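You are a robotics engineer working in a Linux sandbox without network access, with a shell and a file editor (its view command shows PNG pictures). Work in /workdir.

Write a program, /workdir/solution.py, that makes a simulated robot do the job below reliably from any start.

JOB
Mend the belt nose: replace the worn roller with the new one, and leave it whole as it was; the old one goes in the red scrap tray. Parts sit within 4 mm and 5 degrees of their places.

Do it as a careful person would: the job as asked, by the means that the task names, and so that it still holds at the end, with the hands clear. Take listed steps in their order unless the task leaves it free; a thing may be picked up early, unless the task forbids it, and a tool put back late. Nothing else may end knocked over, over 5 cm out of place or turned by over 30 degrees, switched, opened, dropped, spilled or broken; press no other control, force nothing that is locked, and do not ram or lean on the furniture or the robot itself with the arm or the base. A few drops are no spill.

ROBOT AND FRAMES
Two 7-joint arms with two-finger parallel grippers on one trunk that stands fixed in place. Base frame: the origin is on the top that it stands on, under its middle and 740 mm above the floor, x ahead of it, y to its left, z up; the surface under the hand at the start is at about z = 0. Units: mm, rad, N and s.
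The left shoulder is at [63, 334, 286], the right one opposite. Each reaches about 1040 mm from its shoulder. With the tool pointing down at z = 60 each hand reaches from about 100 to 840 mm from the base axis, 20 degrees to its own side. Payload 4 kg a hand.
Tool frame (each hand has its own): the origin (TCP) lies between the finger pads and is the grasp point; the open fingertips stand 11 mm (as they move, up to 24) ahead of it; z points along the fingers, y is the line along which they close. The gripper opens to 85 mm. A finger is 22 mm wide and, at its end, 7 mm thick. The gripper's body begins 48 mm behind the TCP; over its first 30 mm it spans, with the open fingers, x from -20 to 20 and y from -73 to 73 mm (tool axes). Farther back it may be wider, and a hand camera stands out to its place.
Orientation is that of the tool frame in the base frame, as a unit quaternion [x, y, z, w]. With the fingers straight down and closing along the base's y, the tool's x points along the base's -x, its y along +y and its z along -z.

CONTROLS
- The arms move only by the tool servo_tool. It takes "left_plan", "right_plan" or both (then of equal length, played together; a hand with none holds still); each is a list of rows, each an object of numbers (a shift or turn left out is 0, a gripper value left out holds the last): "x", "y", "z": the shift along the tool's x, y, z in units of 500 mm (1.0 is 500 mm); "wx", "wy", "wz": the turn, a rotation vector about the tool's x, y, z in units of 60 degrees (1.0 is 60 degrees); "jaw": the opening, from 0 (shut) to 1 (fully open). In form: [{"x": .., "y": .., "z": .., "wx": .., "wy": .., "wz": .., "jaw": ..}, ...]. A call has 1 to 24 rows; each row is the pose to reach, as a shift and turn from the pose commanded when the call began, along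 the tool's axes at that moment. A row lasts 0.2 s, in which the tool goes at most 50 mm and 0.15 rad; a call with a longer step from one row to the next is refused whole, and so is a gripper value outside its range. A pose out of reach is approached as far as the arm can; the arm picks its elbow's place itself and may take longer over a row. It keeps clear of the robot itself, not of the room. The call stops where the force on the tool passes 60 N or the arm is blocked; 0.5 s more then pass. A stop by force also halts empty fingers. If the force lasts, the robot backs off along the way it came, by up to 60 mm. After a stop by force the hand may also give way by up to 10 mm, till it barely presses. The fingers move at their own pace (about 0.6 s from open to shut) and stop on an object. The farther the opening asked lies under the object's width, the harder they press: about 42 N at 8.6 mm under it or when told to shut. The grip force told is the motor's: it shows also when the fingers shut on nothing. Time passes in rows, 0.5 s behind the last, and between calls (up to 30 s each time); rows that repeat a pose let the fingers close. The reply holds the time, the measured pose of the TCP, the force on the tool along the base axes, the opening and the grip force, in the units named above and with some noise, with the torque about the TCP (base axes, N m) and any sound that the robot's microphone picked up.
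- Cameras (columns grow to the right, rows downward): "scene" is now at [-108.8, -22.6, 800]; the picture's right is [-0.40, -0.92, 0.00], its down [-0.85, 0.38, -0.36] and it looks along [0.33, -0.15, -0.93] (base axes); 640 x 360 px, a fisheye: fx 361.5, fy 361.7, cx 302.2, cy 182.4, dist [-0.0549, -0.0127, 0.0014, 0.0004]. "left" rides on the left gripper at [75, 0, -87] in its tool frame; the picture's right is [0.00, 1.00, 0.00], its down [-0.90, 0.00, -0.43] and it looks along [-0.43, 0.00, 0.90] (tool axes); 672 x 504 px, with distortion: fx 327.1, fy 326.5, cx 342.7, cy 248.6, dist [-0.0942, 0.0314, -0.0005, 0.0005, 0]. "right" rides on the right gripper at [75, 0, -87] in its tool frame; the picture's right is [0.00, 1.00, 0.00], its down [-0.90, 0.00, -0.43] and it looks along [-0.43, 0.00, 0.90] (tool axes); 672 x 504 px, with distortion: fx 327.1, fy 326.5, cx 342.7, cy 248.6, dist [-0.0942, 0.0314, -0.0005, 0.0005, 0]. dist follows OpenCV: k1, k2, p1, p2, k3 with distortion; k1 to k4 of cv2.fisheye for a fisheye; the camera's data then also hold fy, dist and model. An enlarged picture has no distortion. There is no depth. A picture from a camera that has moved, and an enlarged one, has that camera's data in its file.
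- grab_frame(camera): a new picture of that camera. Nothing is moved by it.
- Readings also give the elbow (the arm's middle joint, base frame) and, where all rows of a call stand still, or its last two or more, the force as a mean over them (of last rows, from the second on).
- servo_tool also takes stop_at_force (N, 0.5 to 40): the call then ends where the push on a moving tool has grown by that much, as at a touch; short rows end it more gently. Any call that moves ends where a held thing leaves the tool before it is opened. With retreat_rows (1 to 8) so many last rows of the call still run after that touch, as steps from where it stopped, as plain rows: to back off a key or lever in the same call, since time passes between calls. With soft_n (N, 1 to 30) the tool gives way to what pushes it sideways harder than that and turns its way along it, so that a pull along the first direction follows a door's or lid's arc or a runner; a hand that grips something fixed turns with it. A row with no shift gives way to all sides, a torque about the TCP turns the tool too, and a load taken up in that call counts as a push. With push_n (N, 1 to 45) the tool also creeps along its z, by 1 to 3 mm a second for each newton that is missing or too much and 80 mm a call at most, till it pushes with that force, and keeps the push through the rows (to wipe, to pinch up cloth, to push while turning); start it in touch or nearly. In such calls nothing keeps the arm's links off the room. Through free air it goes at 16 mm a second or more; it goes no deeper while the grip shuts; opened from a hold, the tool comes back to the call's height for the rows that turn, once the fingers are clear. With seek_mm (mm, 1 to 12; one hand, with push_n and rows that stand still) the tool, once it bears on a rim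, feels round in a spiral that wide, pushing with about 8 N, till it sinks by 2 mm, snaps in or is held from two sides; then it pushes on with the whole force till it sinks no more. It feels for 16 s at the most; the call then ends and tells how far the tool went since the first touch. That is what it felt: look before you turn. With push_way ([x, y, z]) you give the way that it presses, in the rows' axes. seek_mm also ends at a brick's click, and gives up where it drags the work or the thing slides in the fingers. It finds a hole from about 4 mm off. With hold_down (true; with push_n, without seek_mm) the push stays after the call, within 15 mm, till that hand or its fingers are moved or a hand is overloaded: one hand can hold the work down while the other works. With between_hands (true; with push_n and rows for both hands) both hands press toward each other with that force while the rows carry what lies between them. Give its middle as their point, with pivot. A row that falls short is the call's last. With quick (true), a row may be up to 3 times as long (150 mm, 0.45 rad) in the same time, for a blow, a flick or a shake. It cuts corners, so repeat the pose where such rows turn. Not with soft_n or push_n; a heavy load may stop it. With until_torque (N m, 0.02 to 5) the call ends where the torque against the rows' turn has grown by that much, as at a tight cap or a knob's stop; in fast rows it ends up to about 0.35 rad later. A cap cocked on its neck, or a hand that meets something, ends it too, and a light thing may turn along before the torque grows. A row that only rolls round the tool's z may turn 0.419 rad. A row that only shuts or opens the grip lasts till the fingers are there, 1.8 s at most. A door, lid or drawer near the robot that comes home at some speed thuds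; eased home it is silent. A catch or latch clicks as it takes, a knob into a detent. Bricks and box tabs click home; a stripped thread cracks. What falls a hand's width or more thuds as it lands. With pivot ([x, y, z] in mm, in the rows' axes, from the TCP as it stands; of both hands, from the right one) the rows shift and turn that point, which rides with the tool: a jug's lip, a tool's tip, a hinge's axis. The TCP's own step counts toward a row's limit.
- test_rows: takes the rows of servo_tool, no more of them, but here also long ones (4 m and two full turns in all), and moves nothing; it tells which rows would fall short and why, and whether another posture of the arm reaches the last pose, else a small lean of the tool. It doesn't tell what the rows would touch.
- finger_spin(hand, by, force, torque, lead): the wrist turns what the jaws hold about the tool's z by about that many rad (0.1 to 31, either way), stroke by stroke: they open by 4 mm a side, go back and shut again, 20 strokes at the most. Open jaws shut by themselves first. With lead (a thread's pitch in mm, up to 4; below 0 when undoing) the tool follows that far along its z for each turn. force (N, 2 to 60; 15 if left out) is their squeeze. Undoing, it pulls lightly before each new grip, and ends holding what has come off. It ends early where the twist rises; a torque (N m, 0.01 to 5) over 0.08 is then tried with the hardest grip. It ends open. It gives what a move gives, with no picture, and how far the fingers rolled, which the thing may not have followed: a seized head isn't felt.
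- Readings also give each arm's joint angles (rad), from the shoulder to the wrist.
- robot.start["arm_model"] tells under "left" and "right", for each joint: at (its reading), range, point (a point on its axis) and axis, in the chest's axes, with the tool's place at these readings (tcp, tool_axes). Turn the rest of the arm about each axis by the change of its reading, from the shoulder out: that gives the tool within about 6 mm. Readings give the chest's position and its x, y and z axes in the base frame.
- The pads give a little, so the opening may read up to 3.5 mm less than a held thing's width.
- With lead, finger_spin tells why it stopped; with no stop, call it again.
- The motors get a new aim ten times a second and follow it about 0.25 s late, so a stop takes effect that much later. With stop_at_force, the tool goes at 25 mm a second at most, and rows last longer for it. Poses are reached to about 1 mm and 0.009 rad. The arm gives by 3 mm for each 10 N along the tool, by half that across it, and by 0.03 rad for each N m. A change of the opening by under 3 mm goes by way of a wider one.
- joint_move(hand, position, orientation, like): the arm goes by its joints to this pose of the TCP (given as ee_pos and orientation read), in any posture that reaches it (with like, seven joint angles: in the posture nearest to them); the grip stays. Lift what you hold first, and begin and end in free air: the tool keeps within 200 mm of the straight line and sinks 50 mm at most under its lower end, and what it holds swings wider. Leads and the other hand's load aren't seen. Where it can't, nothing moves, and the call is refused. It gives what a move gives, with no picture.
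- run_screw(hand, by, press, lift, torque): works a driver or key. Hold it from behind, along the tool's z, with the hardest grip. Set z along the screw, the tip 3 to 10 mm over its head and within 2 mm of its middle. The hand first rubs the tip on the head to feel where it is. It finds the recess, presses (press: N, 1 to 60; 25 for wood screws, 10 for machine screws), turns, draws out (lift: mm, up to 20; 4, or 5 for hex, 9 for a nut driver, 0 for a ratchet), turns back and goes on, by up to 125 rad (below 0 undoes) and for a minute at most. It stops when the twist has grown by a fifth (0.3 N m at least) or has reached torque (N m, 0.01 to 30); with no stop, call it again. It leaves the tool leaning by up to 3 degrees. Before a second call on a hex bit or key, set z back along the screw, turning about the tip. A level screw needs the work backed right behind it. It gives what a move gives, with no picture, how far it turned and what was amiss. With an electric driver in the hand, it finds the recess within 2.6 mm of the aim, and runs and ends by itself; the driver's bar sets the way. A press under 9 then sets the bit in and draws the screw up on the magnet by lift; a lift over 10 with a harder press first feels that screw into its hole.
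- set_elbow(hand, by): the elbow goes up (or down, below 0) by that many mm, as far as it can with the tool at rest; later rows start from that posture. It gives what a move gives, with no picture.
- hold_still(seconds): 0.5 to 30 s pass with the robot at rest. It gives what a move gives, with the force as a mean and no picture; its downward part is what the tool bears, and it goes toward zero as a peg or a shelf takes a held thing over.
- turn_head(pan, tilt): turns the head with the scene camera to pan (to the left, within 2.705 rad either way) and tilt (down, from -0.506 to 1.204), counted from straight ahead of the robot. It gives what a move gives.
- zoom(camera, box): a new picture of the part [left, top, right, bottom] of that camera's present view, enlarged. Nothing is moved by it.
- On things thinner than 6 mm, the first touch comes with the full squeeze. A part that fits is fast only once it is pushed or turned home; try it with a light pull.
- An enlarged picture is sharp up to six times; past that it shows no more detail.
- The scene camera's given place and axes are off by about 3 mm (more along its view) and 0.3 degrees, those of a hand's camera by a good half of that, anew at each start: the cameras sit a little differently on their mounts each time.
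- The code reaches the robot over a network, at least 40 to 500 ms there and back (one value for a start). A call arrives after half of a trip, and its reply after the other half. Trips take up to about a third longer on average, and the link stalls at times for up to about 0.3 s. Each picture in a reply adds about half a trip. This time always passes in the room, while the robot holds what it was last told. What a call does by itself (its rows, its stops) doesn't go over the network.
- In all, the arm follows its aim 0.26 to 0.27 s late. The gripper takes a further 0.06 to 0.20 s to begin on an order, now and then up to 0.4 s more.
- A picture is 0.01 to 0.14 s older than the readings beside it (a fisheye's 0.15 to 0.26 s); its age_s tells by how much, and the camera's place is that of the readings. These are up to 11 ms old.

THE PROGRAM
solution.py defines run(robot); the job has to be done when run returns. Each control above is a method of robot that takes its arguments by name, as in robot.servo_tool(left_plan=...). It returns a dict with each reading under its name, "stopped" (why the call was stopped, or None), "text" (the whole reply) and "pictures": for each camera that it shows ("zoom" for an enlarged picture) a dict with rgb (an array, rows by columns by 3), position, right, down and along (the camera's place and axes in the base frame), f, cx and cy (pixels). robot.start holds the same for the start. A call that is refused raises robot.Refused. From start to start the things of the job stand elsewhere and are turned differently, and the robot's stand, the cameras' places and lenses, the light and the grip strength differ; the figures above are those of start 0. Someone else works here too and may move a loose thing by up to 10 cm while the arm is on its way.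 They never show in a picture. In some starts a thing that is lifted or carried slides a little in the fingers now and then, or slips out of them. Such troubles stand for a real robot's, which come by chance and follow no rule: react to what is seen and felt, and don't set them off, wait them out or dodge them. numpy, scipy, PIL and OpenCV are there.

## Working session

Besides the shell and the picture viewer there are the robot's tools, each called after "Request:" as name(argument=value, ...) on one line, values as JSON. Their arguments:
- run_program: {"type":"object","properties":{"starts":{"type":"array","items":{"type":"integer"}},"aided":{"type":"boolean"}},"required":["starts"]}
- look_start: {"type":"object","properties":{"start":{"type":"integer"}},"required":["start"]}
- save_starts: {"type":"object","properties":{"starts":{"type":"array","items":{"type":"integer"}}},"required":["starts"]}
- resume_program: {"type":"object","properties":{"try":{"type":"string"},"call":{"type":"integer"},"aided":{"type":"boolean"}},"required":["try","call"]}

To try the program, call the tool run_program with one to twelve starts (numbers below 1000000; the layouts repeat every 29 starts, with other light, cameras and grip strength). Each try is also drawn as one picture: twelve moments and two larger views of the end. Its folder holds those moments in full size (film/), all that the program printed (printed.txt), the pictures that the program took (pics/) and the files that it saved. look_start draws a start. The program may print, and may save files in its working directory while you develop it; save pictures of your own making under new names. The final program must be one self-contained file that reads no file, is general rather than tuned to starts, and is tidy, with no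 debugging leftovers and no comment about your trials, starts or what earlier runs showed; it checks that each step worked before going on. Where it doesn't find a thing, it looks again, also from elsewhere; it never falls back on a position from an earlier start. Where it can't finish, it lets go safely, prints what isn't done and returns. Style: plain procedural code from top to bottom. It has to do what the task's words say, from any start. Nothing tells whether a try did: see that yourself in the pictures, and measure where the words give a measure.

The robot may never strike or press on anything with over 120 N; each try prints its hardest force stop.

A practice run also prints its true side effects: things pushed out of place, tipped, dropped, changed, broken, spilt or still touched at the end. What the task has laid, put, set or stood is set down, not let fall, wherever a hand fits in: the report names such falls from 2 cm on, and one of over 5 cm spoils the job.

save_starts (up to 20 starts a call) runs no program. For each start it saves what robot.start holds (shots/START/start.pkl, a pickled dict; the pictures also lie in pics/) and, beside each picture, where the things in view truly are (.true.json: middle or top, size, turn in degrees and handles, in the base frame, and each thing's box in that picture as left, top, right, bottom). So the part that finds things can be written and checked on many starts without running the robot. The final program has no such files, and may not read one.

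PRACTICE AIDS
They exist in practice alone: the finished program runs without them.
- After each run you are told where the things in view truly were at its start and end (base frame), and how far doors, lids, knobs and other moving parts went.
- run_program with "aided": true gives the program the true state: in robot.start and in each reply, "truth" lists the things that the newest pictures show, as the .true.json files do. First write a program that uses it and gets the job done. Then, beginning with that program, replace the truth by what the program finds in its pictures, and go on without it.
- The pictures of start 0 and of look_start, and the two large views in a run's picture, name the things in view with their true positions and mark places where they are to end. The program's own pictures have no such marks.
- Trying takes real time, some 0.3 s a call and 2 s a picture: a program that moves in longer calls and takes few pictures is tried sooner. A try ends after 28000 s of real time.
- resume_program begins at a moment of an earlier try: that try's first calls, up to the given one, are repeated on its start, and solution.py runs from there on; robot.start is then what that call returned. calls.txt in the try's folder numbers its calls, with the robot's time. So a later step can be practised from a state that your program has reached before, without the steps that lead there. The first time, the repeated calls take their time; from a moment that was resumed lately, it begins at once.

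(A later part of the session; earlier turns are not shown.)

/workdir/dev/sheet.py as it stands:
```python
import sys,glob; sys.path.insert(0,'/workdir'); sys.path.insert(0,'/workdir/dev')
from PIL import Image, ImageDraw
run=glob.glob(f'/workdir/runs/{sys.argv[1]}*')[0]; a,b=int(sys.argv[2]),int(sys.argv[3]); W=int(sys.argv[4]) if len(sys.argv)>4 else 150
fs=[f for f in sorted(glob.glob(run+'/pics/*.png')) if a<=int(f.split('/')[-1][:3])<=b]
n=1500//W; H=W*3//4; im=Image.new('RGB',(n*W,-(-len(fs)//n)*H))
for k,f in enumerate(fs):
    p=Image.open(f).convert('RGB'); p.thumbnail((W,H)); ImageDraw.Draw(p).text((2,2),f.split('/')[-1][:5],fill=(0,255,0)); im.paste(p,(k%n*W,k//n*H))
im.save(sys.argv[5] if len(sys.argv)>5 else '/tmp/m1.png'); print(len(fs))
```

```bash
cd /workdir && cp solution.py bak/final_037.py; cat > dev/extra.py <<'E'
# which recoveries a try's list of calls shows
import sys,glob,re
for run in sorted(r for p in sys.argv[1].split(',') for r in glob.glob(f'/workdir/runs/{p}*')):
    c=[l.split()[3] for l in open(run+'/calls.txt')]
    s=''.join({'hold_still':'H','test_rows':'t','servo_tool':'s','zoom':'z','grab_frame':'g','turn_head':'T'}[x] for x in c)
    ev=[('lost' if re.search(r'Hsst+$',re.sub(r's+$','',s[:m.start()])) or re.search(r'tsss+t+$',re.sub(r's+$','',s[:m.start()])) else 'search',m.start()+1) for m in re.finditer('gg',s) if m.start()>25]
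    print(run.split('/')[-1],len(c),ev)
E
python3 dev/extra.py 037; for s in 497 501 503 495; do echo == $s; awk 'NR>22{printf "%s:%s ", $1, substr($4,1,2)}' runs/037_start$s/calls.txt | sed 's/:se/s/g;s/:zo/z/g;s/:gr/g/g;s/:te/t/g;s/:ho/H/g' | cut -c1-1400; echo; done; python3 dev/sheet.py 037_start497 25 999 150
```

```text
037_start493 148 []
037_start494 144 []
037_start495 157 []
037_start496 145 []
037_start497 192 [('lost', 58)]
037_start498 148 []
037_start499 147 []
037_start500 151 []
037_start501 169 [('lost', 106)]
037_start502 146 []
037_start503 168 [('lost', 103)]
037_start504 143 []
== 497
23s 24s 25z 26z 27s 28s 29s 30s 31t 32s 33z 34z 35s 36s 37H 38s 39s 40z 41z 42t 43s 44z 45z 46s 47s 48s 49s 50t 51s 52H 53s 54s 55t 56s 57s 58g 59g 60z 61z 62t 63s 64z 65z 66s 67s 68s 69s 70t 71s 72z 73z 74s 75s 76H 77s 78s 79z 80z 81t 82s 83z 84g 85s 86s 87s 88s 89t 90s 91s 92z 93g 94z 95g 96s 97s 98H 99s 100s 101z 102g 103z 104g 105t 106t 107t 108t 109s 110s 111z 112g 113s 114s 115s 116s 117t 118s 119s 120z 121g 122s 123s 124H 125s 126s 127z 128g 129t 130s 131s 132z 133z 134s 135s 136s 137s 138t 139s 140s 141s 142z 143z 144s 145s 146H 147s 148s 149z 150z 151t 152s 153s 154z 155z 156s 157s 158s 159s 160t 161s 162z 163z 164s 165s 166H 167s 168s 169z 170z 171t 172s 173z 174z 175s 176s 177s 178s 179t 180s 181z 182z 183s 184s 185H 186s 187s 188z 189z 190t 191s 192s 

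== 501
23s 24s 25z 26z 27s 28s 29s 30s 31t 32s 33z 34z 35s 36s 37H 38s 39s 40z 41z 42t 43s 44z 45z 46s 47s 48s 49s 50t 51s 52z 53z 54s 55s 56H 57s 58s 59z 60z 61t 62s 63z 64g 65s 66s 67s 68s 69t 70s 71s 72z 73g 74z 75g 76s 77s 78H 79s 80s 81z 82g 83z 84g 85t 86t 87t 88t 89s 90s 91z 92g 93t 94s 95s 96s 97s 98s 99t 100s 101H 102s 103s 104t 105s 106g 107g 108z 109g 110t 111s 112z 113g 114s 115s 116s 117s 118t 119s 120z 121g 122s 123s 124H 125s 126s 127z 128g 129t 130s 131z 132z 133s 134s 135s 136s 137t 138s 139z 140z 141s 142s 143H 144s 145s 146z 147z 148t 149s 150z 151z 152s 153s 154s 155s 156t 157s 158z 159z 160s 161s 162H 163s 164s 165z 166z 167t 168s 169s 

== 503
23s 24s 25z 26z 27s 28s 29s 30s 31t 32s 33z 34z 35s 36s 37H 38s 39s 40z 41z 42t 43s 44z 45z 46s 47s 48s 49s 50t 51s 52z 53z 54s 55s 56H 57s 58s 59z 60z 61t 62s 63z 64g 65s 66s 67s 68s 69t 70s 71s 72z 73g 74z 75g 76s 77s 78H 79s 80s 81z 82g 83z 84g 85t 86t 87t 88t 89s 90s 91z 92g 93s 94s 95s 96s 97H 98s 99s 100t 101s 102s 103g 104g 105z 106g 107t 108s 109z 110g 111s 112s 113s 114s 115t 116s 117s 118z 119g 120s 121s 122H 123s 124s 125z 126g 127t 128s 129s 130z 131z 132s 133s 134s 135s 136t 137s 138z 139z 140s 141s 142H 143s 144s 145z 146z 147t 148s 149z 150z 151s 152s 153s 154s 155t 156s 157z 158z 159s 160s 161H 162s 163s 164z 165z 166t 167s 168s 

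== 495
23s 24s 25z 26z 27s 28s 29s 30s 31t 32s 33z 34z 35s 36s 37H 38s 39s 40z 41z 42t 43s 44s 45z 46z 47s 48s 49s 50s 51t 52s 53s 54z 55z 56s 57s 58H 59s 60s 61z 62z 63t 64s 65s 66z 67g 68s 69s 70s 71s 72t 73s 74s 75z 76g 77z 78g 79s 80s 81H 82s 83s 84z 85g 86z 87g 88t 89s 90s 91z 92g 93s 94s 95s 96s 97t 98s 99s 100z 101g 102s 103s 104H 105z 106g 107s 108s 109H 110s 111s 112z 113g 114t 115s 116s 117z 118z 119s 120s 121s 122s 123t 124s 125s 126z 127z 128s 129s 130H 131s 132s 133z 134z 135t 136s 137s 138z 139z 140s 141s 142s 143s 144t 145s 146z 147z 148s 149s 150H 151s 152s 153z 154z 155t 156s 157s 

53
```

View /tmp/m1.png

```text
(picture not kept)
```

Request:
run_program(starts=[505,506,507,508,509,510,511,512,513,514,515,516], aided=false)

```text
start 505: the program ran to its end; ended at 443 s after 216 calls; force stops 0; side effects: none; picture: runs/038_start505/film.png
truly, at the start (base frame, mm): new roller middle [18.0, -110.0, 30.0], turned 45.0 degrees; keeper clip middle [94.0, -214.0, 71.0], turned -45.0 degrees; keeper clip middle [281.0, -401.0, 71.0], turned -45.0 degrees; worn roller middle [187.0, -308.0, 40.0], turned -45.0 degrees; red scrap tray top [393.0, -491.0, 4.0], turned -45.0 degrees; leaflet middle [488.0, -109.0, 133.0], turned -42.0 degrees; scrap tray middle [393.0, -491.0, 15.0], turned -45.0 degrees
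truly, at the end (base frame, mm): new roller middle [188.0, -307.0, 40.0], turned -45.0 degrees; keeper clip middle [94.0, -214.0, 71.0], turned -45.0 degrees; keeper clip middle [281.0, -401.0, 71.0], turned -45.0 degrees; worn roller middle [393.0, -489.0, 22.0], turned -134.0 degrees; red scrap tray top [393.0, -491.0, 4.0], turned -45.0 degrees; leaflet middle [488.0, -109.0, 133.0], turned -42.0 degrees; scrap tray middle [393.0, -491.0, 15.0], turned -45.0 degrees
The belt nose is mended and the worn roller is in the scrap tray.

start 506: the program ran to its end; ended at 319 s after 149 calls; force stops 0; side effects: none; picture: runs/038_start506/film.png
truly, at the start (base frame, mm): new roller middle [18.0, -110.0, 30.0], turned 45.0 degrees; keeper clip middle [94.0, -214.0, 71.0], turned -45.0 degrees; keeper clip middle [281.0, -401.0, 71.0], turned -45.0 degrees; worn roller middle [187.0, -308.0, 40.0], turned -45.0 degrees; red scrap tray top [393.0, -491.0, 4.0], turned -45.0 degrees; leaflet middle [477.0, -112.0, 133.0], turned -39.0 degrees; scrap tray middle [393.0, -491.0, 15.0], turned -45.0 degrees
truly, at the end (base frame, mm): new roller middle [188.0, -307.0, 40.0], turned -45.0 degrees; keeper clip middle [94.0, -214.0, 71.0], turned -45.0 degrees; keeper clip middle [281.0, -401.0, 71.0], turned -45.0 degrees; worn roller middle [393.0, -490.0, 22.0], turned -135.0 degrees; red scrap tray top [393.0, -491.0, 4.0], turned -45.0 degrees; leaflet middle [477.0, -112.0, 133.0], turned -39.0 degrees; scrap tray middle [393.0, -491.0, 15.0], turned -45.0 degrees
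The belt nose is mended and the worn roller is in the scrap tray.

start 507: the program ran to its end; ended at 341 s after 149 calls; force stops 0; side effects: none; picture: runs/038_start507/film.png
truly, at the start (base frame, mm): new roller middle [18.0, -110.0, 30.0], turned 45.0 degrees; keeper clip middle [94.0, -214.0, 71.0], turned -45.0 degrees; keeper clip middle [281.0, -401.0, 71.0], turned -45.0 degrees; worn roller middle [187.0, -308.0, 40.0], turned -45.0 degrees; red scrap tray top [393.0, -491.0, 4.0], turned -45.0 degrees; leaflet middle [388.0, -52.0, 133.0], turned -35.0 degrees; scrap tray middle [393.0, -491.0, 15.0], turned -45.0 degrees
truly, at the end (base frame, mm): new roller middle [188.0, -307.0, 40.0], turned -45.0 degrees; keeper clip middle [94.0, -214.0, 71.0], turned -45.0 degrees; keeper clip middle [281.0, -401.0, 71.0], turned -45.0 degrees; worn roller middle [394.0, -490.0, 22.0], turned -135.0 degrees; red scrap tray top [393.0, -491.0, 4.0], turned -45.0 degrees; leaflet middle [388.0, -52.0, 133.0], turned -35.0 degrees; scrap tray middle [393.0, -491.0, 15.0], turned -45.0 degrees
The belt nose is mended and the worn roller is in the scrap tray.

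start 508: the program ran to its end; ended at 277 s after 148 calls; force stops 0; side effects: none; picture: runs/038_start508/film.png
truly, at the start (base frame, mm): new roller middle [197.0, -214.0, 18.0], turned 134.0 degrees; keeper clip middle [94.0, -214.0, 71.0], turned -45.0 degrees; keeper clip middle [281.0, -401.0, 71.0], turned -45.0 degrees; worn roller middle [187.0, -308.0, 40.0], turned -45.0 degrees; red scrap tray top [393.0, -491.0, 4.0], turned -45.0 degrees; leaflet middle [387.0, -81.0, 133.0], turned -49.0 degrees; scrap tray middle [393.0, -491.0, 15.0], turned -45.0 degrees
truly, at the end (base frame, mm): new roller middle [188.0, -307.0, 40.0], turned 135.0 degrees; keeper clip middle [94.0, -214.0, 71.0], turned -45.0 degrees; keeper clip middle [281.0, -401.0, 71.0], turned -45.0 degrees; worn roller middle [394.0, -490.0, 22.0], turned -134.0 degrees; red scrap tray top [393.0, -491.0, 4.0], turned -45.0 degrees; leaflet middle [387.0, -81.0, 133.0], turned -49.0 degrees; scrap tray middle [393.0, -491.0, 15.0], turned -45.0 degrees
The belt nose is mended and the worn roller is in the scrap tray.

start 509: the program ran to its end; ended at 354 s after 178 calls; force stops 0; side effects: none; picture: runs/038_start509/film.png
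truly, at the start (base frame, mm): new roller middle [18.0, -110.0, 30.0], turned 45.0 degrees; keeper clip middle [94.0, -214.0, 71.0], turned -45.0 degrees; keeper clip middle [281.0, -401.0, 71.0], turned -45.0 degrees; worn roller middle [187.0, -308.0, 40.0], turned -45.0 degrees; red scrap tray top [393.0, -491.0, 4.0], turned -45.0 degrees; leaflet middle [361.0, -36.0, 133.0], turned -37.0 degrees; scrap tray middle [393.0, -491.0, 15.0], turned -45.0 degrees
truly, at the end (base frame, mm): new roller middle [188.0, -307.0, 40.0], turned -45.0 degrees; keeper clip middle [94.0, -214.0, 71.0], turned -45.0 degrees; keeper clip middle [281.0, -401.0, 71.0], turned -45.0 degrees; worn roller middle [393.0, -490.0, 22.0], turned -135.0 degrees; red scrap tray top [393.0, -491.0, 4.0], turned -45.0 degrees; leaflet middle [361.0, -36.0, 133.0], turned -37.0 degrees; scrap tray middle [393.0, -491.0, 15.0], turned -45.0 degrees
The belt nose is mended and the worn roller is in the scrap tray.

start 510: the program ran to its end; ended at 306 s after 151 calls; force stops 0; side effects: none; picture: runs/038_start510/film.png
truly, at the start (base frame, mm): new roller middle [18.0, -110.0, 30.0], turned 45.0 degrees; keeper clip middle [94.0, -214.0, 71.0], turned -45.0 degrees; keeper clip middle [281.0, -401.0, 71.0], turned -45.0 degrees; worn roller middle [187.0, -308.0, 40.0], turned -45.0 degrees; red scrap tray top [393.0, -491.0, 4.0], turned -45.0 degrees; leaflet middle [503.0, -158.0, 133.0], turned -49.0 degrees; scrap tray middle [393.0, -491.0, 15.0], turned -45.0 degrees
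truly, at the end (base frame, mm): new roller middle [188.0, -308.0, 40.0], turned -45.0 degrees; keeper clip middle [94.0, -214.0, 71.0], turned -45.0 degrees; keeper clip middle [281.0, -401.0, 71.0], turned -45.0 degrees; worn roller middle [395.0, -490.0, 22.0], turned -135.0 degrees; red scrap tray top [393.0, -491.0, 4.0], turned -45.0 degrees; leaflet middle [503.0, -158.0, 133.0], turned -49.0 degrees; scrap tray middle [393.0, -491.0, 15.0], turned -45.0 degrees
The belt nose is mended and the worn roller is in the scrap tray.

start 511: the program ran to its end; ended at 332 s after 149 calls; force stops 0; side effects: none; picture: runs/038_start511/film.png
truly, at the start (base frame, mm): new roller middle [18.0, -110.0, 30.0], turned 45.0 degrees; keeper clip middle [94.0, -214.0, 71.0], turned -45.0 degrees; keeper clip middle [281.0, -401.0, 71.0], turned -45.0 degrees; worn roller middle [187.0, -308.0, 40.0], turned -45.0 degrees; red scrap tray top [393.0, -491.0, 4.0], turned -45.0 degrees; leaflet middle [459.0, -105.0, 133.0], turned -45.0 degrees; scrap tray middle [393.0, -491.0, 15.0], turned -45.0 degrees
truly, at the end (base frame, mm): new roller middle [187.0, -307.0, 40.0], turned -45.0 degrees; keeper clip middle [94.0, -214.0, 71.0], turned -45.0 degrees; keeper clip middle [281.0, -401.0, 71.0], turned -45.0 degrees; worn roller middle [393.0, -489.0, 22.0], turned -134.0 degrees; red scrap tray top [393.0, -491.0, 4.0], turned -45.0 degrees; leaflet middle [459.0, -105.0, 133.0], turned -45.0 degrees; scrap tray middle [393.0, -491.0, 15.0], turned -45.0 degrees
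The belt nose is mended and the worn roller is in the scrap tray.

start 512: the program ran to its end; ended at 361 s after 158 calls; force stops 0; side effects: none; picture: runs/038_start512/film.png
truly, at the start (base frame, mm): new roller middle [284.0, -169.0, 18.0], turned 138.0 degrees; keeper clip middle [94.0, -214.0, 71.0], turned -45.0 degrees; keeper clip middle [281.0, -401.0, 71.0], turned -45.0 degrees; worn roller middle [187.0, -308.0, 40.0], turned -45.0 degrees; red scrap tray top [393.0, -491.0, 4.0], turned -45.0 degrees; leaflet middle [494.0, -172.0, 133.0], turned -48.0 degrees; scrap tray middle [393.0, -491.0, 15.0], turned -45.0 degrees
truly, at the end (base frame, mm): new roller middle [188.0, -308.0, 40.0], turned 135.0 degrees; keeper clip middle [94.0, -214.0, 71.0], turned -45.0 degrees; keeper clip middle [281.0, -401.0, 71.0], turned 135.0 degrees; worn roller middle [393.0, -489.0, 22.0], turned -135.0 degrees; red scrap tray top [393.0, -491.0, 4.0], turned -45.0 degrees; leaflet middle [494.0, -172.0, 133.0], turned -48.0 degrees; scrap tray middle [393.0, -491.0, 15.0], turned -45.0 degrees
The belt nose is mended and the worn roller is in the scrap tray.

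start 513: the program ran to its end; ended at 332 s after 149 calls; force stops 0; side effects: none; picture: runs/038_start513/film.png
truly, at the start (base frame, mm): new roller middle [18.0, -110.0, 30.0], turned 45.0 degrees; keeper clip middle [94.0, -214.0, 71.0], turned -45.0 degrees; keeper clip middle [281.0, -401.0, 71.0], turned -45.0 degrees; worn roller middle [187.0, -308.0, 40.0], turned -45.0 degrees; red scrap tray top [393.0, -491.0, 4.0], turned -45.0 degrees; leaflet middle [520.0, -149.0, 133.0], turned -49.0 degrees; scrap tray middle [393.0, -491.0, 15.0], turned -45.0 degrees
truly, at the end (base frame, mm): new roller middle [188.0, -307.0, 40.0], turned -45.0 degrees; keeper clip middle [94.0, -214.0, 71.0], turned -45.0 degrees; keeper clip middle [281.0, -401.0, 71.0], turned -45.0 degrees; worn roller middle [394.0, -491.0, 22.0], turned -135.0 degrees; red scrap tray top [393.0, -491.0, 4.0], turned -45.0 degrees; leaflet middle [520.0, -149.0, 133.0], turned -49.0 degrees; scrap tray middle [393.0, -491.0, 15.0], turned -45.0 degrees
The belt nose is mended and the worn roller is in the scrap tray.

start 514: the program ran to its end; ended at 302 s after 146 calls; force stops 0; side effects: none; picture: runs/038_start514/film.png
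truly, at the start (base frame, mm): new roller middle [62.0, -158.0, 18.0], turned 54.0 degrees; keeper clip middle [94.0, -214.0, 71.0], turned -45.0 degrees; keeper clip middle [281.0, -401.0, 71.0], turned -45.0 degrees; worn roller middle [187.0, -308.0, 40.0], turned -45.0 degrees; red scrap tray top [393.0, -491.0, 4.0], turned -45.0 degrees; leaflet middle [411.0, -80.0, 133.0], turned -38.0 degrees; scrap tray middle [393.0, -491.0, 15.0], turned -45.0 degrees
truly, at the end (base frame, mm): new roller middle [188.0, -308.0, 40.0], turned -45.0 degrees; keeper clip middle [94.0, -214.0, 71.0], turned -45.0 degrees; keeper clip middle [281.0, -401.0, 71.0], turned -45.0 degrees; worn roller middle [393.0, -491.0, 22.0], turned -134.0 degrees; red scrap tray top [393.0, -491.0, 4.0], turned -45.0 degrees; leaflet middle [411.0, -80.0, 133.0], turned -38.0 degrees; scrap tray middle [393.0, -491.0, 15.0], turned -45.0 degrees
The belt nose is mended and the worn roller is in the scrap tray.

start 515: the program ran to its end; ended at 275 s after 146 calls; force stops 0; side effects: none; picture: runs/038_start515/film.png
truly, at the start (base frame, mm): new roller middle [22.0, -225.0, 18.0], turned 46.0 degrees; keeper clip middle [94.0, -214.0, 71.0], turned -45.0 degrees; keeper clip middle [281.0, -401.0, 71.0], turned -45.0 degrees; worn roller middle [187.0, -308.0, 40.0], turned -45.0 degrees; red scrap tray top [393.0, -491.0, 4.0], turned -45.0 degrees; leaflet middle [429.0, -48.0, 133.0], turned -53.0 degrees; scrap tray middle [393.0, -491.0, 15.0], turned -45.0 degrees
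truly, at the end (base frame, mm): new roller middle [188.0, -308.0, 40.0], turned -45.0 degrees; keeper clip middle [94.0, -214.0, 71.0], turned -45.0 degrees; keeper clip middle [281.0, -401.0, 71.0], turned -45.0 degrees; worn roller middle [394.0, -490.0, 22.0], turned -135.0 degrees; red scrap tray top [393.0, -491.0, 4.0], turned -45.0 degrees; leaflet middle [429.0, -48.0, 133.0], turned -53.0 degrees; scrap tray middle [393.0, -491.0, 15.0], turned -45.0 degrees
The belt nose is mended and the worn roller is in the scrap tray.

start 516: the program ran to its end; ended at 287 s after 149 calls; force stops 0; side effects: none; picture: runs/038_start516/film.png
truly, at the start (base frame, mm): new roller middle [18.0, -110.0, 30.0], turned 45.0 degrees; keeper clip middle [94.0, -214.0, 71.0], turned -45.0 degrees; keeper clip middle [281.0, -401.0, 71.0], turned -45.0 degrees; worn roller middle [187.0, -308.0, 40.0], turned -45.0 degrees; red scrap tray top [393.0, -491.0, 4.0], turned -45.0 degrees; leaflet middle [482.0, -87.0, 133.0], turned -39.0 degrees; scrap tray middle [393.0, -491.0, 15.0], turned -45.0 degrees
truly, at the end (base frame, mm): new roller middle [187.0, -307.0, 40.0], turned -45.0 degrees; keeper clip middle [94.0, -214.0, 71.0], turned -45.0 degrees; keeper clip middle [281.0, -401.0, 71.0], turned -45.0 degrees; worn roller middle [394.0, -492.0, 22.0], turned -135.0 degrees; red scrap tray top [393.0, -491.0, 4.0], turned -45.0 degrees; leaflet middle [482.0, -87.0, 133.0], turned -39.0 degrees; scrap tray middle [393.0, -491.0, 15.0], turned -45.0 degrees
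The belt nose is mended and the worn roller is in the scrap tray.
```

```bash
cd /workdir && cmp solution.py bak/final_037.py && cmp solution.py runs/038_start516/solution.py && echo same; python3 dev/extra.py 038; for s in 505 509 512; do echo == $s; awk 'NR>22{printf "%s:%s ", $1, substr($4,1,2)}' runs/038_start$s/calls.txt | sed 's/:se/s/g;s/:zo/z/g;s/:gr/g/g;s/:te/t/g;s/:ho/H/g' | cut -c1-1400; echo; done; python3 dev/sheet.py 038_start505 25 999 150 /tmp/m1.png; python3 dev/sheet.py 038_start512 25 999 150 /tmp/m2.png
```

```text
same
038_start505 216 [('search', 115), ('lost', 153)]
038_start506 149 []
038_start507 149 []
038_start508 148 []
038_start509 178 [('lost', 103), ('search', 153)]
038_start510 151 []
038_start511 149 []
038_start512 158 [('search', 131)]
038_start513 149 []
038_start514 146 []
038_start515 146 []
038_start516 149 []
== 505
23s 24s 25z 26z 27s 28s 29s 30s 31t 32s 33z 34z 35s 36s 37H 38s 39s 40z 41z 42t 43s 44z 45z 46s 47s 48s 49s 50t 51s 52z 53z 54s 55s 56H 57s 58s 59z 60z 61t 62s 63z 64g 65s 66s 67s 68s 69t 70s 71s 72z 73g 74z 75g 76s 77s 78H 79s 80s 81z 82g 83z 84g 85t 86t 87t 88t 89s 90s 91z 92g 93s 94s 95s 96s 97t 98s 99s 100z 101g 102s 103s 104H 105s 106s 107z 108g 109t 110s 111z 112z 113t 114s 115g 116g 117z 118z 119t 120s 121z 122z 123s 124s 125s 126s 127t 128s 129z 130z 131s 132s 133H 134s 135s 136z 137z 138t 139s 140z 141z 142s 143s 144s 145s 146t 147s 148H 149s 150s 151t 152s 153g 154g 155z 156z 157t 158s 159z 160z 161s 162s 163s 164s 165t 166s 167z 168z 169s 170s 171H 172s 173s 174z 175z 176t 177s 178z 179z 180s 181s 182s 183s 184t 185s 186z 187z 188s 189s 190H 191s 192s 193z 194z 195t 196s 197z 198z 199s 200s 201s 202s 203t 204s 205z 206z 207s 208s 209H 210s 211s 212z 213z 214t 215s 216s 

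== 509
23s 24s 25z 26z 27s 28s 29s 30s 31t 32s 33z 34z 35s 36s 37H 38s 39s 40z 41z 42t 43s 44z 45z 46s 47s 48s 49s 50t 51s 52z 53z 54s 55s 56H 57s 58s 59z 60z 61t 62s 63z 64g 65s 66s 67s 68s 69t 70s 71s 72z 73g 74z 75g 76s 77s 78H 79s 80s 81z 82g 83z 84g 85t 86t 87t 88t 89s 90s 91z 92g 93s 94s 95s 96s 97H 98s 99s 100t 101s 102s 103g 104g 105z 106g 107t 108s 109z 110g 111s 112s 113s 114s 115t 116s 117s 118z 119g 120s 121s 122H 123s 124s 125z 126g 127t 128s 129s 130z 131z 132s 133s 134s 135s 136t 137s 138z 139z 140s 141s 142H 143s 144s 145z 146z 147t 148s 149z 150z 151t 152s 153g 154g 155z 156z 157t 158s 159z 160z 161s 162s 163s 164s 165t 166s 167z 168z 169s 170s 171H 172s 173s 174z 175z 176t 177s 178s 

== 512
23s 24s 25z 26z 27s 28s 29s 30s 31t 32s 33z 34z 35s 36s 37H 38s 39s 40z 41z 42t 43s 44z 45z 46s 47s 48s 49s 50t 51s 52z 53z 54s 55s 56H 57s 58s 59z 60z 61t 62s 63z 64g 65s 66s 67s 68s 69t 70s 71s 72z 73g 74z 75g 76s 77s 78H 79s 80s 81z 82g 83z 84g 85t 86s 87z 88g 89t 90s 91s 92s 93s 94s 95t 96s 97z 98g 99s 100s 101H 102s 103s 104z 105g 106t 107s 108z 109z 110s 111s 112s 113s 114t 115s 116z 117z 118s 119s 120H 121s 122s 123z 124z 125t 126s 127z 128z 129t 130s 131g 132g 133z 134z 135t 136s 137s 138z 139z 140s 141s 142s 143s 144t 145s 146s 147z 148z 149s 150s 151H 152s 153s 154z 155z 156t 157s 158s 

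65
47
```

View /tmp/m1.png

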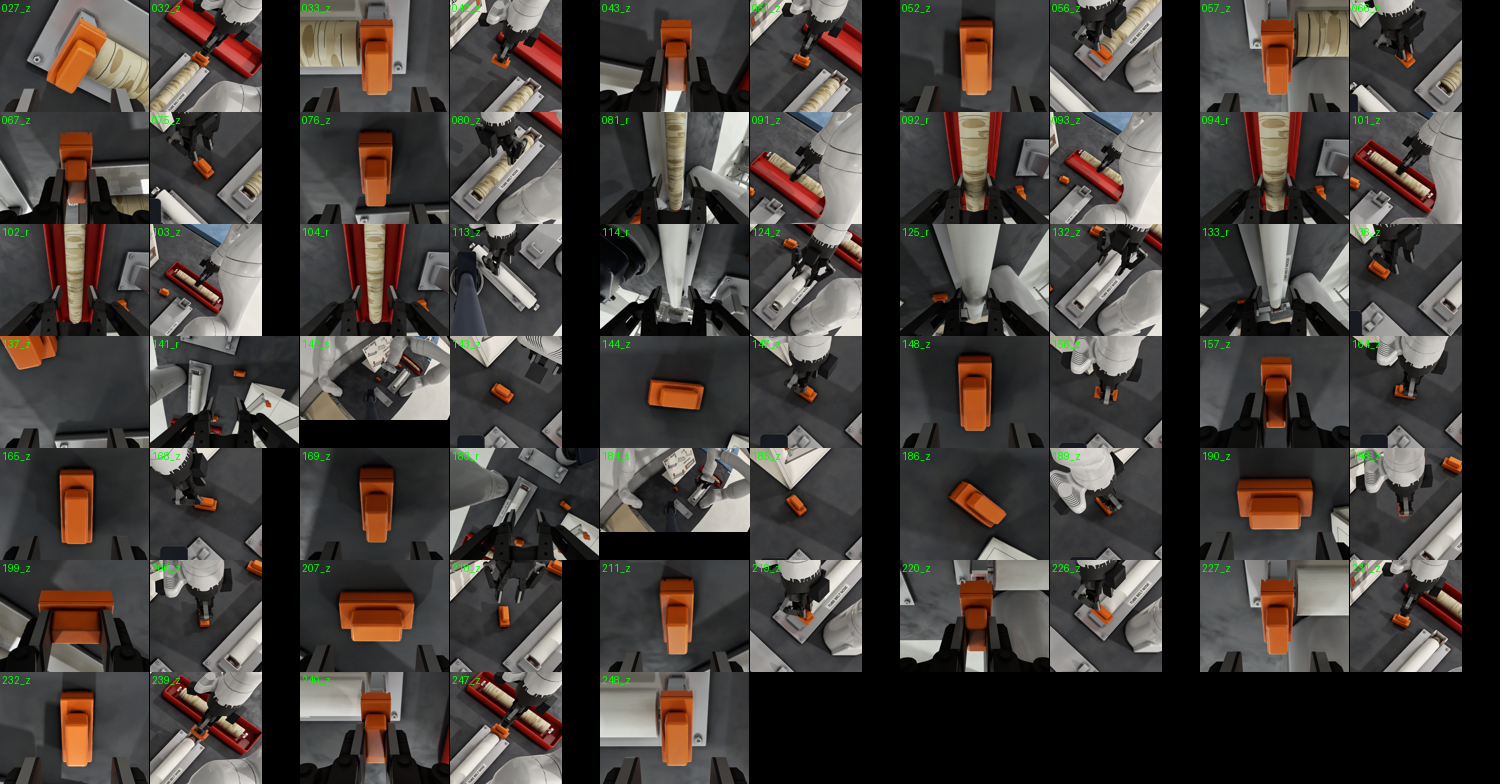

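View /tmp/m2.png

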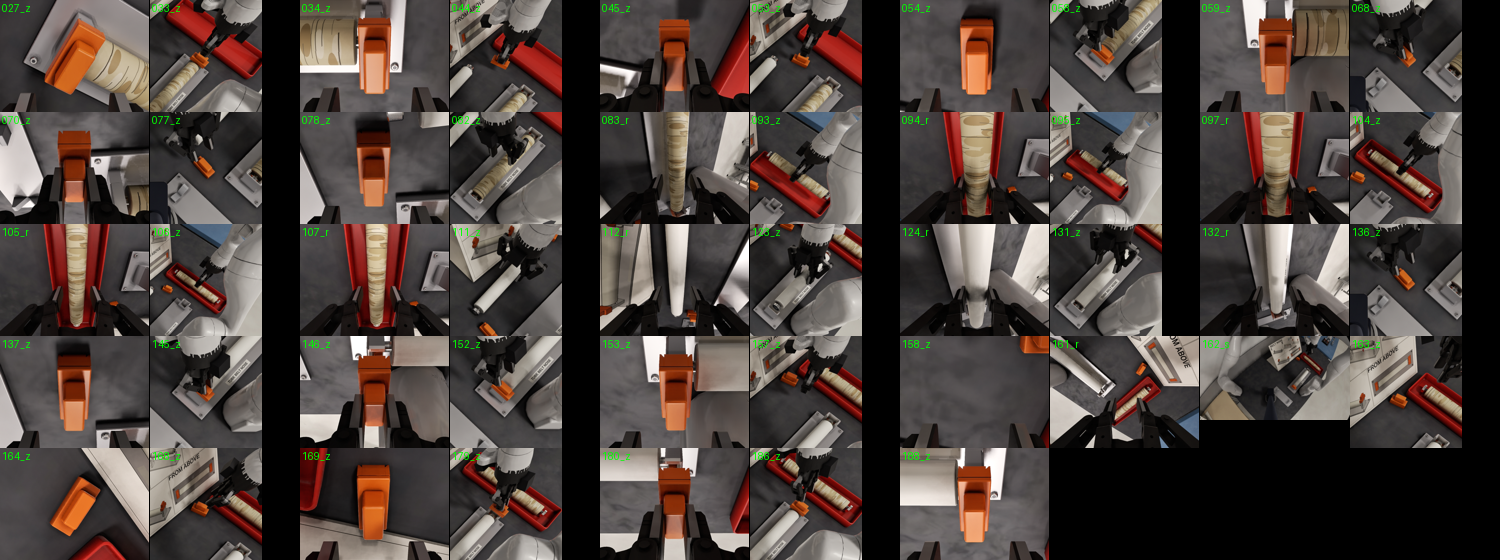

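Request:
run_program(starts=[517,518,519,520,521,547], aided=false)

```text
start 517: the program ran to its end; ended at 287 s after 146 calls; force stops 0; side effects: none; picture: runs/039_start517/film.png
truly, at the start (base frame, mm): new roller middle [26.0, -196.0, 18.0], turned -135.0 degrees; keeper clip middle [94.0, -214.0, 71.0], turned -45.0 degrees; keeper clip middle [281.0, -401.0, 71.0], turned -45.0 degrees; worn roller middle [187.0, -308.0, 40.0], turned -45.0 degrees; red scrap tray top [393.0, -491.0, 4.0], turned -45.0 degrees; scrap tray middle [393.0, -491.0, 15.0], turned -45.0 degrees; leaflet middle [478.0, -105.0, 133.0], turned -50.0 degrees
truly, at the end (base frame, mm): new roller middle [187.0, -307.0, 40.0], turned 135.0 degrees; keeper clip middle [94.0, -214.0, 71.0], turned -45.0 degrees; keeper clip middle [281.0, -401.0, 71.0], turned -45.0 degrees; worn roller middle [393.0, -490.0, 22.0], turned -135.0 degrees; red scrap tray top [393.0, -491.0, 4.0], turned -45.0 degrees; scrap tray middle [393.0, -491.0, 15.0], turned -45.0 degrees; leaflet middle [478.0, -105.0, 133.0], turned -50.0 degrees
The belt nose is mended and the worn roller is in the scrap tray.

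start 518: the program ran to its end; ended at 285 s after 147 calls; force stops 0; side effects: none; picture: runs/039_start518/film.png
truly, at the start (base frame, mm): new roller middle [229.0, 527.0, 18.0], turned 60.0 degrees; keeper clip middle [281.0, 401.0, 71.0], turned -135.0 degrees; keeper clip middle [94.0, 214.0, 71.0], turned -135.0 degrees; worn roller middle [187.0, 308.0, 40.0], turned -135.0 degrees; red scrap tray top [66.0, 126.0, 4.0], turned -135.0 degrees; leaflet middle [420.0, 35.0, 133.0], turned -137.0 degrees; scrap tray middle [66.0, 126.0, 15.0], turned -135.0 degrees
truly, at the end (base frame, mm): new roller middle [188.0, 307.0, 40.0], turned 45.0 degrees; keeper clip middle [281.0, 401.0, 71.0], turned -135.0 degrees; keeper clip middle [94.0, 214.0, 71.0], turned -135.0 degrees; worn roller middle [64.0, 126.0, 22.0], turned 135.0 degrees; red scrap tray top [66.0, 126.0, 4.0], turned -135.0 degrees; leaflet middle [420.0, 35.0, 133.0], turned -137.0 degrees; scrap tray middle [66.0, 126.0, 15.0], turned -135.0 degrees
The belt nose is mended and the worn roller is in the scrap tray.

start 519: the program ran to its end; ended at 332 s after 148 calls; force stops 0; side effects: none; picture: runs/039_start519/film.png
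truly, at the start (base frame, mm): new roller middle [188.0, -152.0, 20.0], turned -51.0 degrees; keeper clip middle [94.0, -214.0, 71.0], turned -45.0 degrees; keeper clip middle [281.0, -401.0, 71.0], turned -45.0 degrees; worn roller middle [187.0, -308.0, 40.0], turned -45.0 degrees; red scrap tray top [392.0, -491.0, 4.0], turned -45.0 degrees; scrap tray middle [392.0, -491.0, 15.0], turned -45.0 degrees; leaflet middle [458.0, -136.0, 133.0], turned -43.0 degrees
truly, at the end (base frame, mm): new roller middle [188.0, -307.0, 40.0], turned 135.0 degrees; keeper clip middle [94.0, -214.0, 71.0], turned -45.0 degrees; keeper clip middle [281.0, -401.0, 71.0], turned -45.0 degrees; worn roller middle [393.0, -490.0, 22.0], turned -135.0 degrees; red scrap tray top [392.0, -491.0, 4.0], turned -45.0 degrees; scrap tray middle [392.0, -491.0, 15.0], turned -45.0 degrees; leaflet middle [458.0, -136.0, 133.0], turned -43.0 degrees
The belt nose is mended and the worn roller is in the scrap tray.

start 520: the program ran to its end; ended at 365 s after 151 calls; force stops 0; side effects: none; picture: runs/039_start520/film.png
truly, at the start (base frame, mm): new roller middle [18.0, -110.0, 30.0], turned 45.0 degrees; keeper clip middle [94.0, -214.0, 71.0], turned -45.0 degrees; keeper clip middle [281.0, -401.0, 71.0], turned -45.0 degrees; worn roller middle [187.0, -308.0, 40.0], turned -45.0 degrees; red scrap tray top [393.0, -491.0, 4.0], turned -45.0 degrees; leaflet middle [353.0, -59.0, 133.0], turned -44.0 degrees; scrap tray middle [393.0, -491.0, 15.0], turned -45.0 degrees
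truly, at the end (base frame, mm): new roller middle [188.0, -308.0, 40.0], turned -45.0 degrees; keeper clip middle [94.0, -214.0, 71.0], turned -45.0 degrees; keeper clip middle [281.0, -401.0, 71.0], turned -45.0 degrees; worn roller middle [395.0, -489.0, 22.0], turned -134.0 degrees; red scrap tray top [393.0, -491.0, 4.0], turned -45.0 degrees; leaflet middle [353.0, -59.0, 133.0], turned -44.0 degrees; scrap tray middle [393.0, -491.0, 15.0], turned -45.0 degrees
The belt nose is mended and the worn roller is in the scrap tray.

start 521: the program ran to its end; ended at 337 s after 161 calls; force stops 0; side effects: none; picture: runs/039_start521/film.png
truly, at the start (base frame, mm): new roller middle [18.0, -110.0, 30.0], turned 45.0 degrees; keeper clip middle [94.0, -214.0, 71.0], turned -45.0 degrees; keeper clip middle [281.0, -401.0, 71.0], turned -45.0 degrees; worn roller middle [187.0, -308.0, 40.0], turned -45.0 degrees; red scrap tray top [393.0, -491.0, 4.0], turned -45.0 degrees; leaflet middle [467.0, -156.0, 133.0], turned -42.0 degrees; scrap tray middle [393.0, -491.0, 15.0], turned -45.0 degrees
truly, at the end (base frame, mm): new roller middle [188.0, -308.0, 40.0], turned -45.0 degrees; keeper clip middle [94.0, -214.0, 71.0], turned -45.0 degrees; keeper clip middle [281.0, -401.0, 71.0], turned -45.0 degrees; worn roller middle [392.0, -489.0, 22.0], turned -135.0 degrees; red scrap tray top [393.0, -491.0, 4.0], turned -45.0 degrees; leaflet middle [467.0, -156.0, 133.0], turned -42.0 degrees; scrap tray middle [393.0, -491.0, 15.0], turned -45.0 degrees
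The belt nose is mended and the worn roller is in the scrap tray.

start 547: the program ran to its end; ended at 385 s after 160 calls; force stops 0; side effects: none; picture: runs/039_start547/film.png
truly, at the start (base frame, mm): new roller middle [229.0, 527.0, 18.0], turned 60.0 degrees; keeper clip middle [281.0, 401.0, 71.0], turned -135.0 degrees; keeper clip middle [94.0, 214.0, 71.0], turned -135.0 degrees; worn roller middle [187.0, 308.0, 40.0], turned -135.0 degrees; red scrap tray top [66.0, 126.0, 4.0], turned -135.0 degrees; leaflet middle [420.0, 35.0, 133.0], turned -137.0 degrees
truly, at the end (base frame, mm): new roller middle [188.0, 307.0, 40.0], turned 45.0 degrees; keeper clip middle [281.0, 401.0, 71.0], turned -135.0 degrees; keeper clip middle [94.0, 214.0, 71.0], turned -135.0 degrees; worn roller middle [66.0, 126.0, 22.0], turned 135.0 degrees; red scrap tray top [66.0, 126.0, 4.0], turned -135.0 degrees; leaflet middle [420.0, 35.0, 133.0], turned -137.0 degrees
The belt nose is mended and the worn roller is in the scrap tray.
```

```bash
cd /workdir && python3 dev/extra.py 039; for s in 521 547; do echo == $s; awk '{printf "%s:%s ", $1, substr($4,1,2)}' runs/039_start$s/calls.txt | sed 's/:se/s/g;s/:zo/z/g;s/:gr/g/g;s/:te/t/g;s/:ho/H/g' | cut -c1-1400; echo; done
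python3 - <<'E'
import glob
from PIL import Image, ImageDraw
rows=[('037_start501',108,165),('037_start503',108,165),('038_start509',108,165),('037_start495',108,165),('039_start521',108,175)]
W,H,n=125,100,12
im=Image.new('RGB',(n*W,len(rows)*H))
for r,(run,a,b) in enumerate(rows):
    fs=[f for f in sorted(glob.glob(f'runs/{run}/pics/*.png')) if a<=int(f.split('/')[-1][:3])<=b][:n]
    for k,f in enumerate(fs):
        p=Image.open(f).convert('RGB'); p.thumbnail((W,H)); ImageDraw.Draw(p).text((2,2),run[-3:]+' '+f.split('/')[-1][:5],fill=(0,255,0)); im.paste(p,(k*W,r*H))
im.resize((1800,600)).save('/tmp/m1.png')
E
cmp solution.py runs/039_start547/solution.py && echo "solution.py is the tested file"; grep -nE 'dbg|keep\(|track\(|[^_]open\(|pickle|truth' solution.py
```

```text
039_start517 146 []
039_start518 147 []
039_start519 148 []
039_start520 151 []
039_start521 161 [('search', 134)]
039_start547 160 []
== 521
1:tu 2g 3z 4z 5z 6g 7z 8g 9t 10s 11s 12z 13t 14s 15z 16t 17s 18z 19t 20s 21z 22t 23s 24s 25z 26z 27s 28s 29s 30s 31t 32s 33z 34z 35s 36s 37H 38s 39s 40z 41z 42t 43s 44z 45z 46s 47s 48s 49s 50t 51s 52z 53z 54s 55s 56H 57s 58s 59z 60z 61t 62s 63z 64g 65s 66s 67s 68s 69t 70s 71s 72z 73g 74z 75g 76s 77s 78H 79s 80s 81z 82g 83z 84g 85t 86t 87t 88t 89s 90s 91z 92g 93s 94s 95s 96s 97t 98s 99s 100z 101g 102s 103s 104H 105s 106s 107z 108g 109t 110s 111z 112z 113s 114s 115s 116s 117t 118s 119z 120z 121s 122s 123H 124s 125s 126z 127z 128t 129s 130z 131z 132t 133s 134g 135g 136z 137z 138t 139s 140z 141z 142t 143s 144s 145H 146s 147s 148t 149s 150z 151z 152s 153s 154H 155s 156s 157z 158z 159t 160s 161s 

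== 547
1:tu 2g 3z 4z 5z 6g 7z 8g 9z 10g 11z 12g 13t 14s 15g 16g 17z 18g 19z 20g 21z 22g 23z 24g 25t 26s 27s 28z 29t 30s 31s 32z 33t 34s 35z 36t 37s 38z 39t 40s 41z 42z 43s 44s 45s 46s 47t 48s 49z 50z 51s 52s 53H 54s 55s 56z 57z 58t 59s 60z 61z 62s 63s 64s 65s 66t 67s 68z 69z 70s 71s 72H 73s 74s 75z 76z 77t 78s 79z 80g 81s 82s 83s 84s 85t 86s 87s 88z 89g 90z 91g 92s 93s 94H 95s 96s 97z 98g 99z 100g 101t 102s 103z 104g 105s 106s 107s 108s 109t 110s 111z 112g 113s 114s 115H 116s 117s 118z 119g 120t 121s 122z 123z 124s 125s 126s 127s 128t 129s 130z 131z 132s 133s 134H 135s 136s 137z 138z 139t 140s 141z 142z 143s 144s 145s 146s 147t 148s 149z 150z 151s 152s 153H 154s 155s 156z 157z 158t 159s 160s 

solution.py is the tested file
```

View /tmp/m1.png

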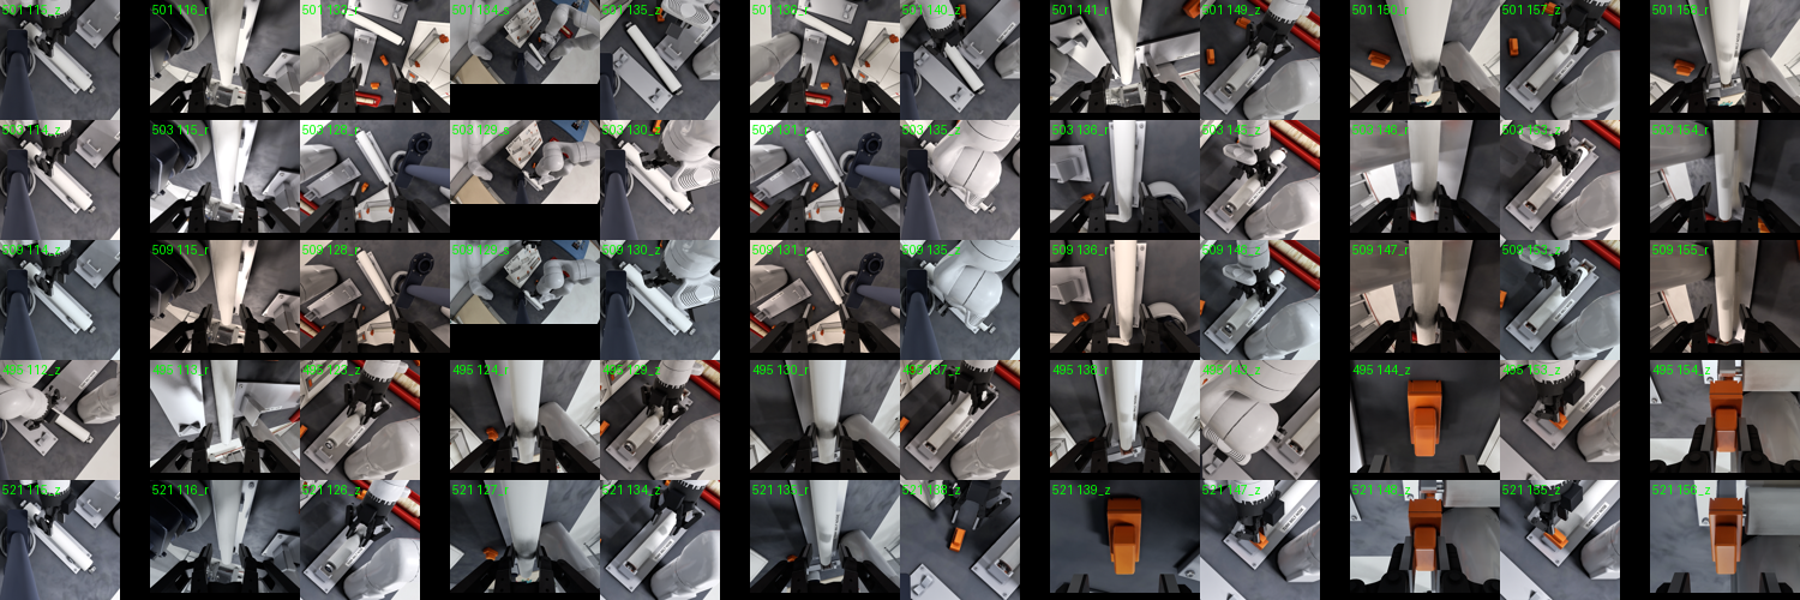

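```bash
cd /workdir && python3 dev/sheet.py 039_start521 158 999 250 /tmp/m1.png
```

```text
12
```

View /tmp/m1.png

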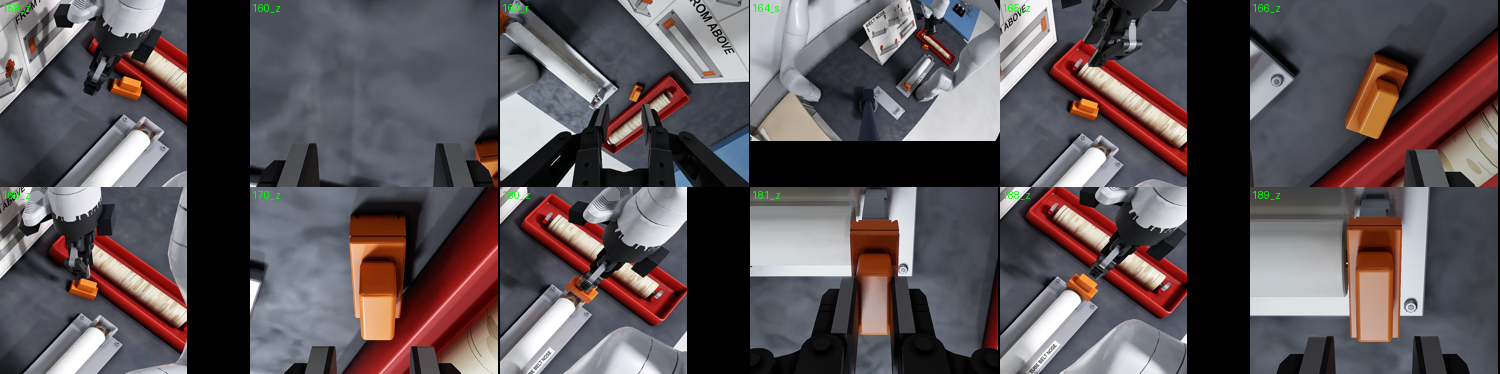

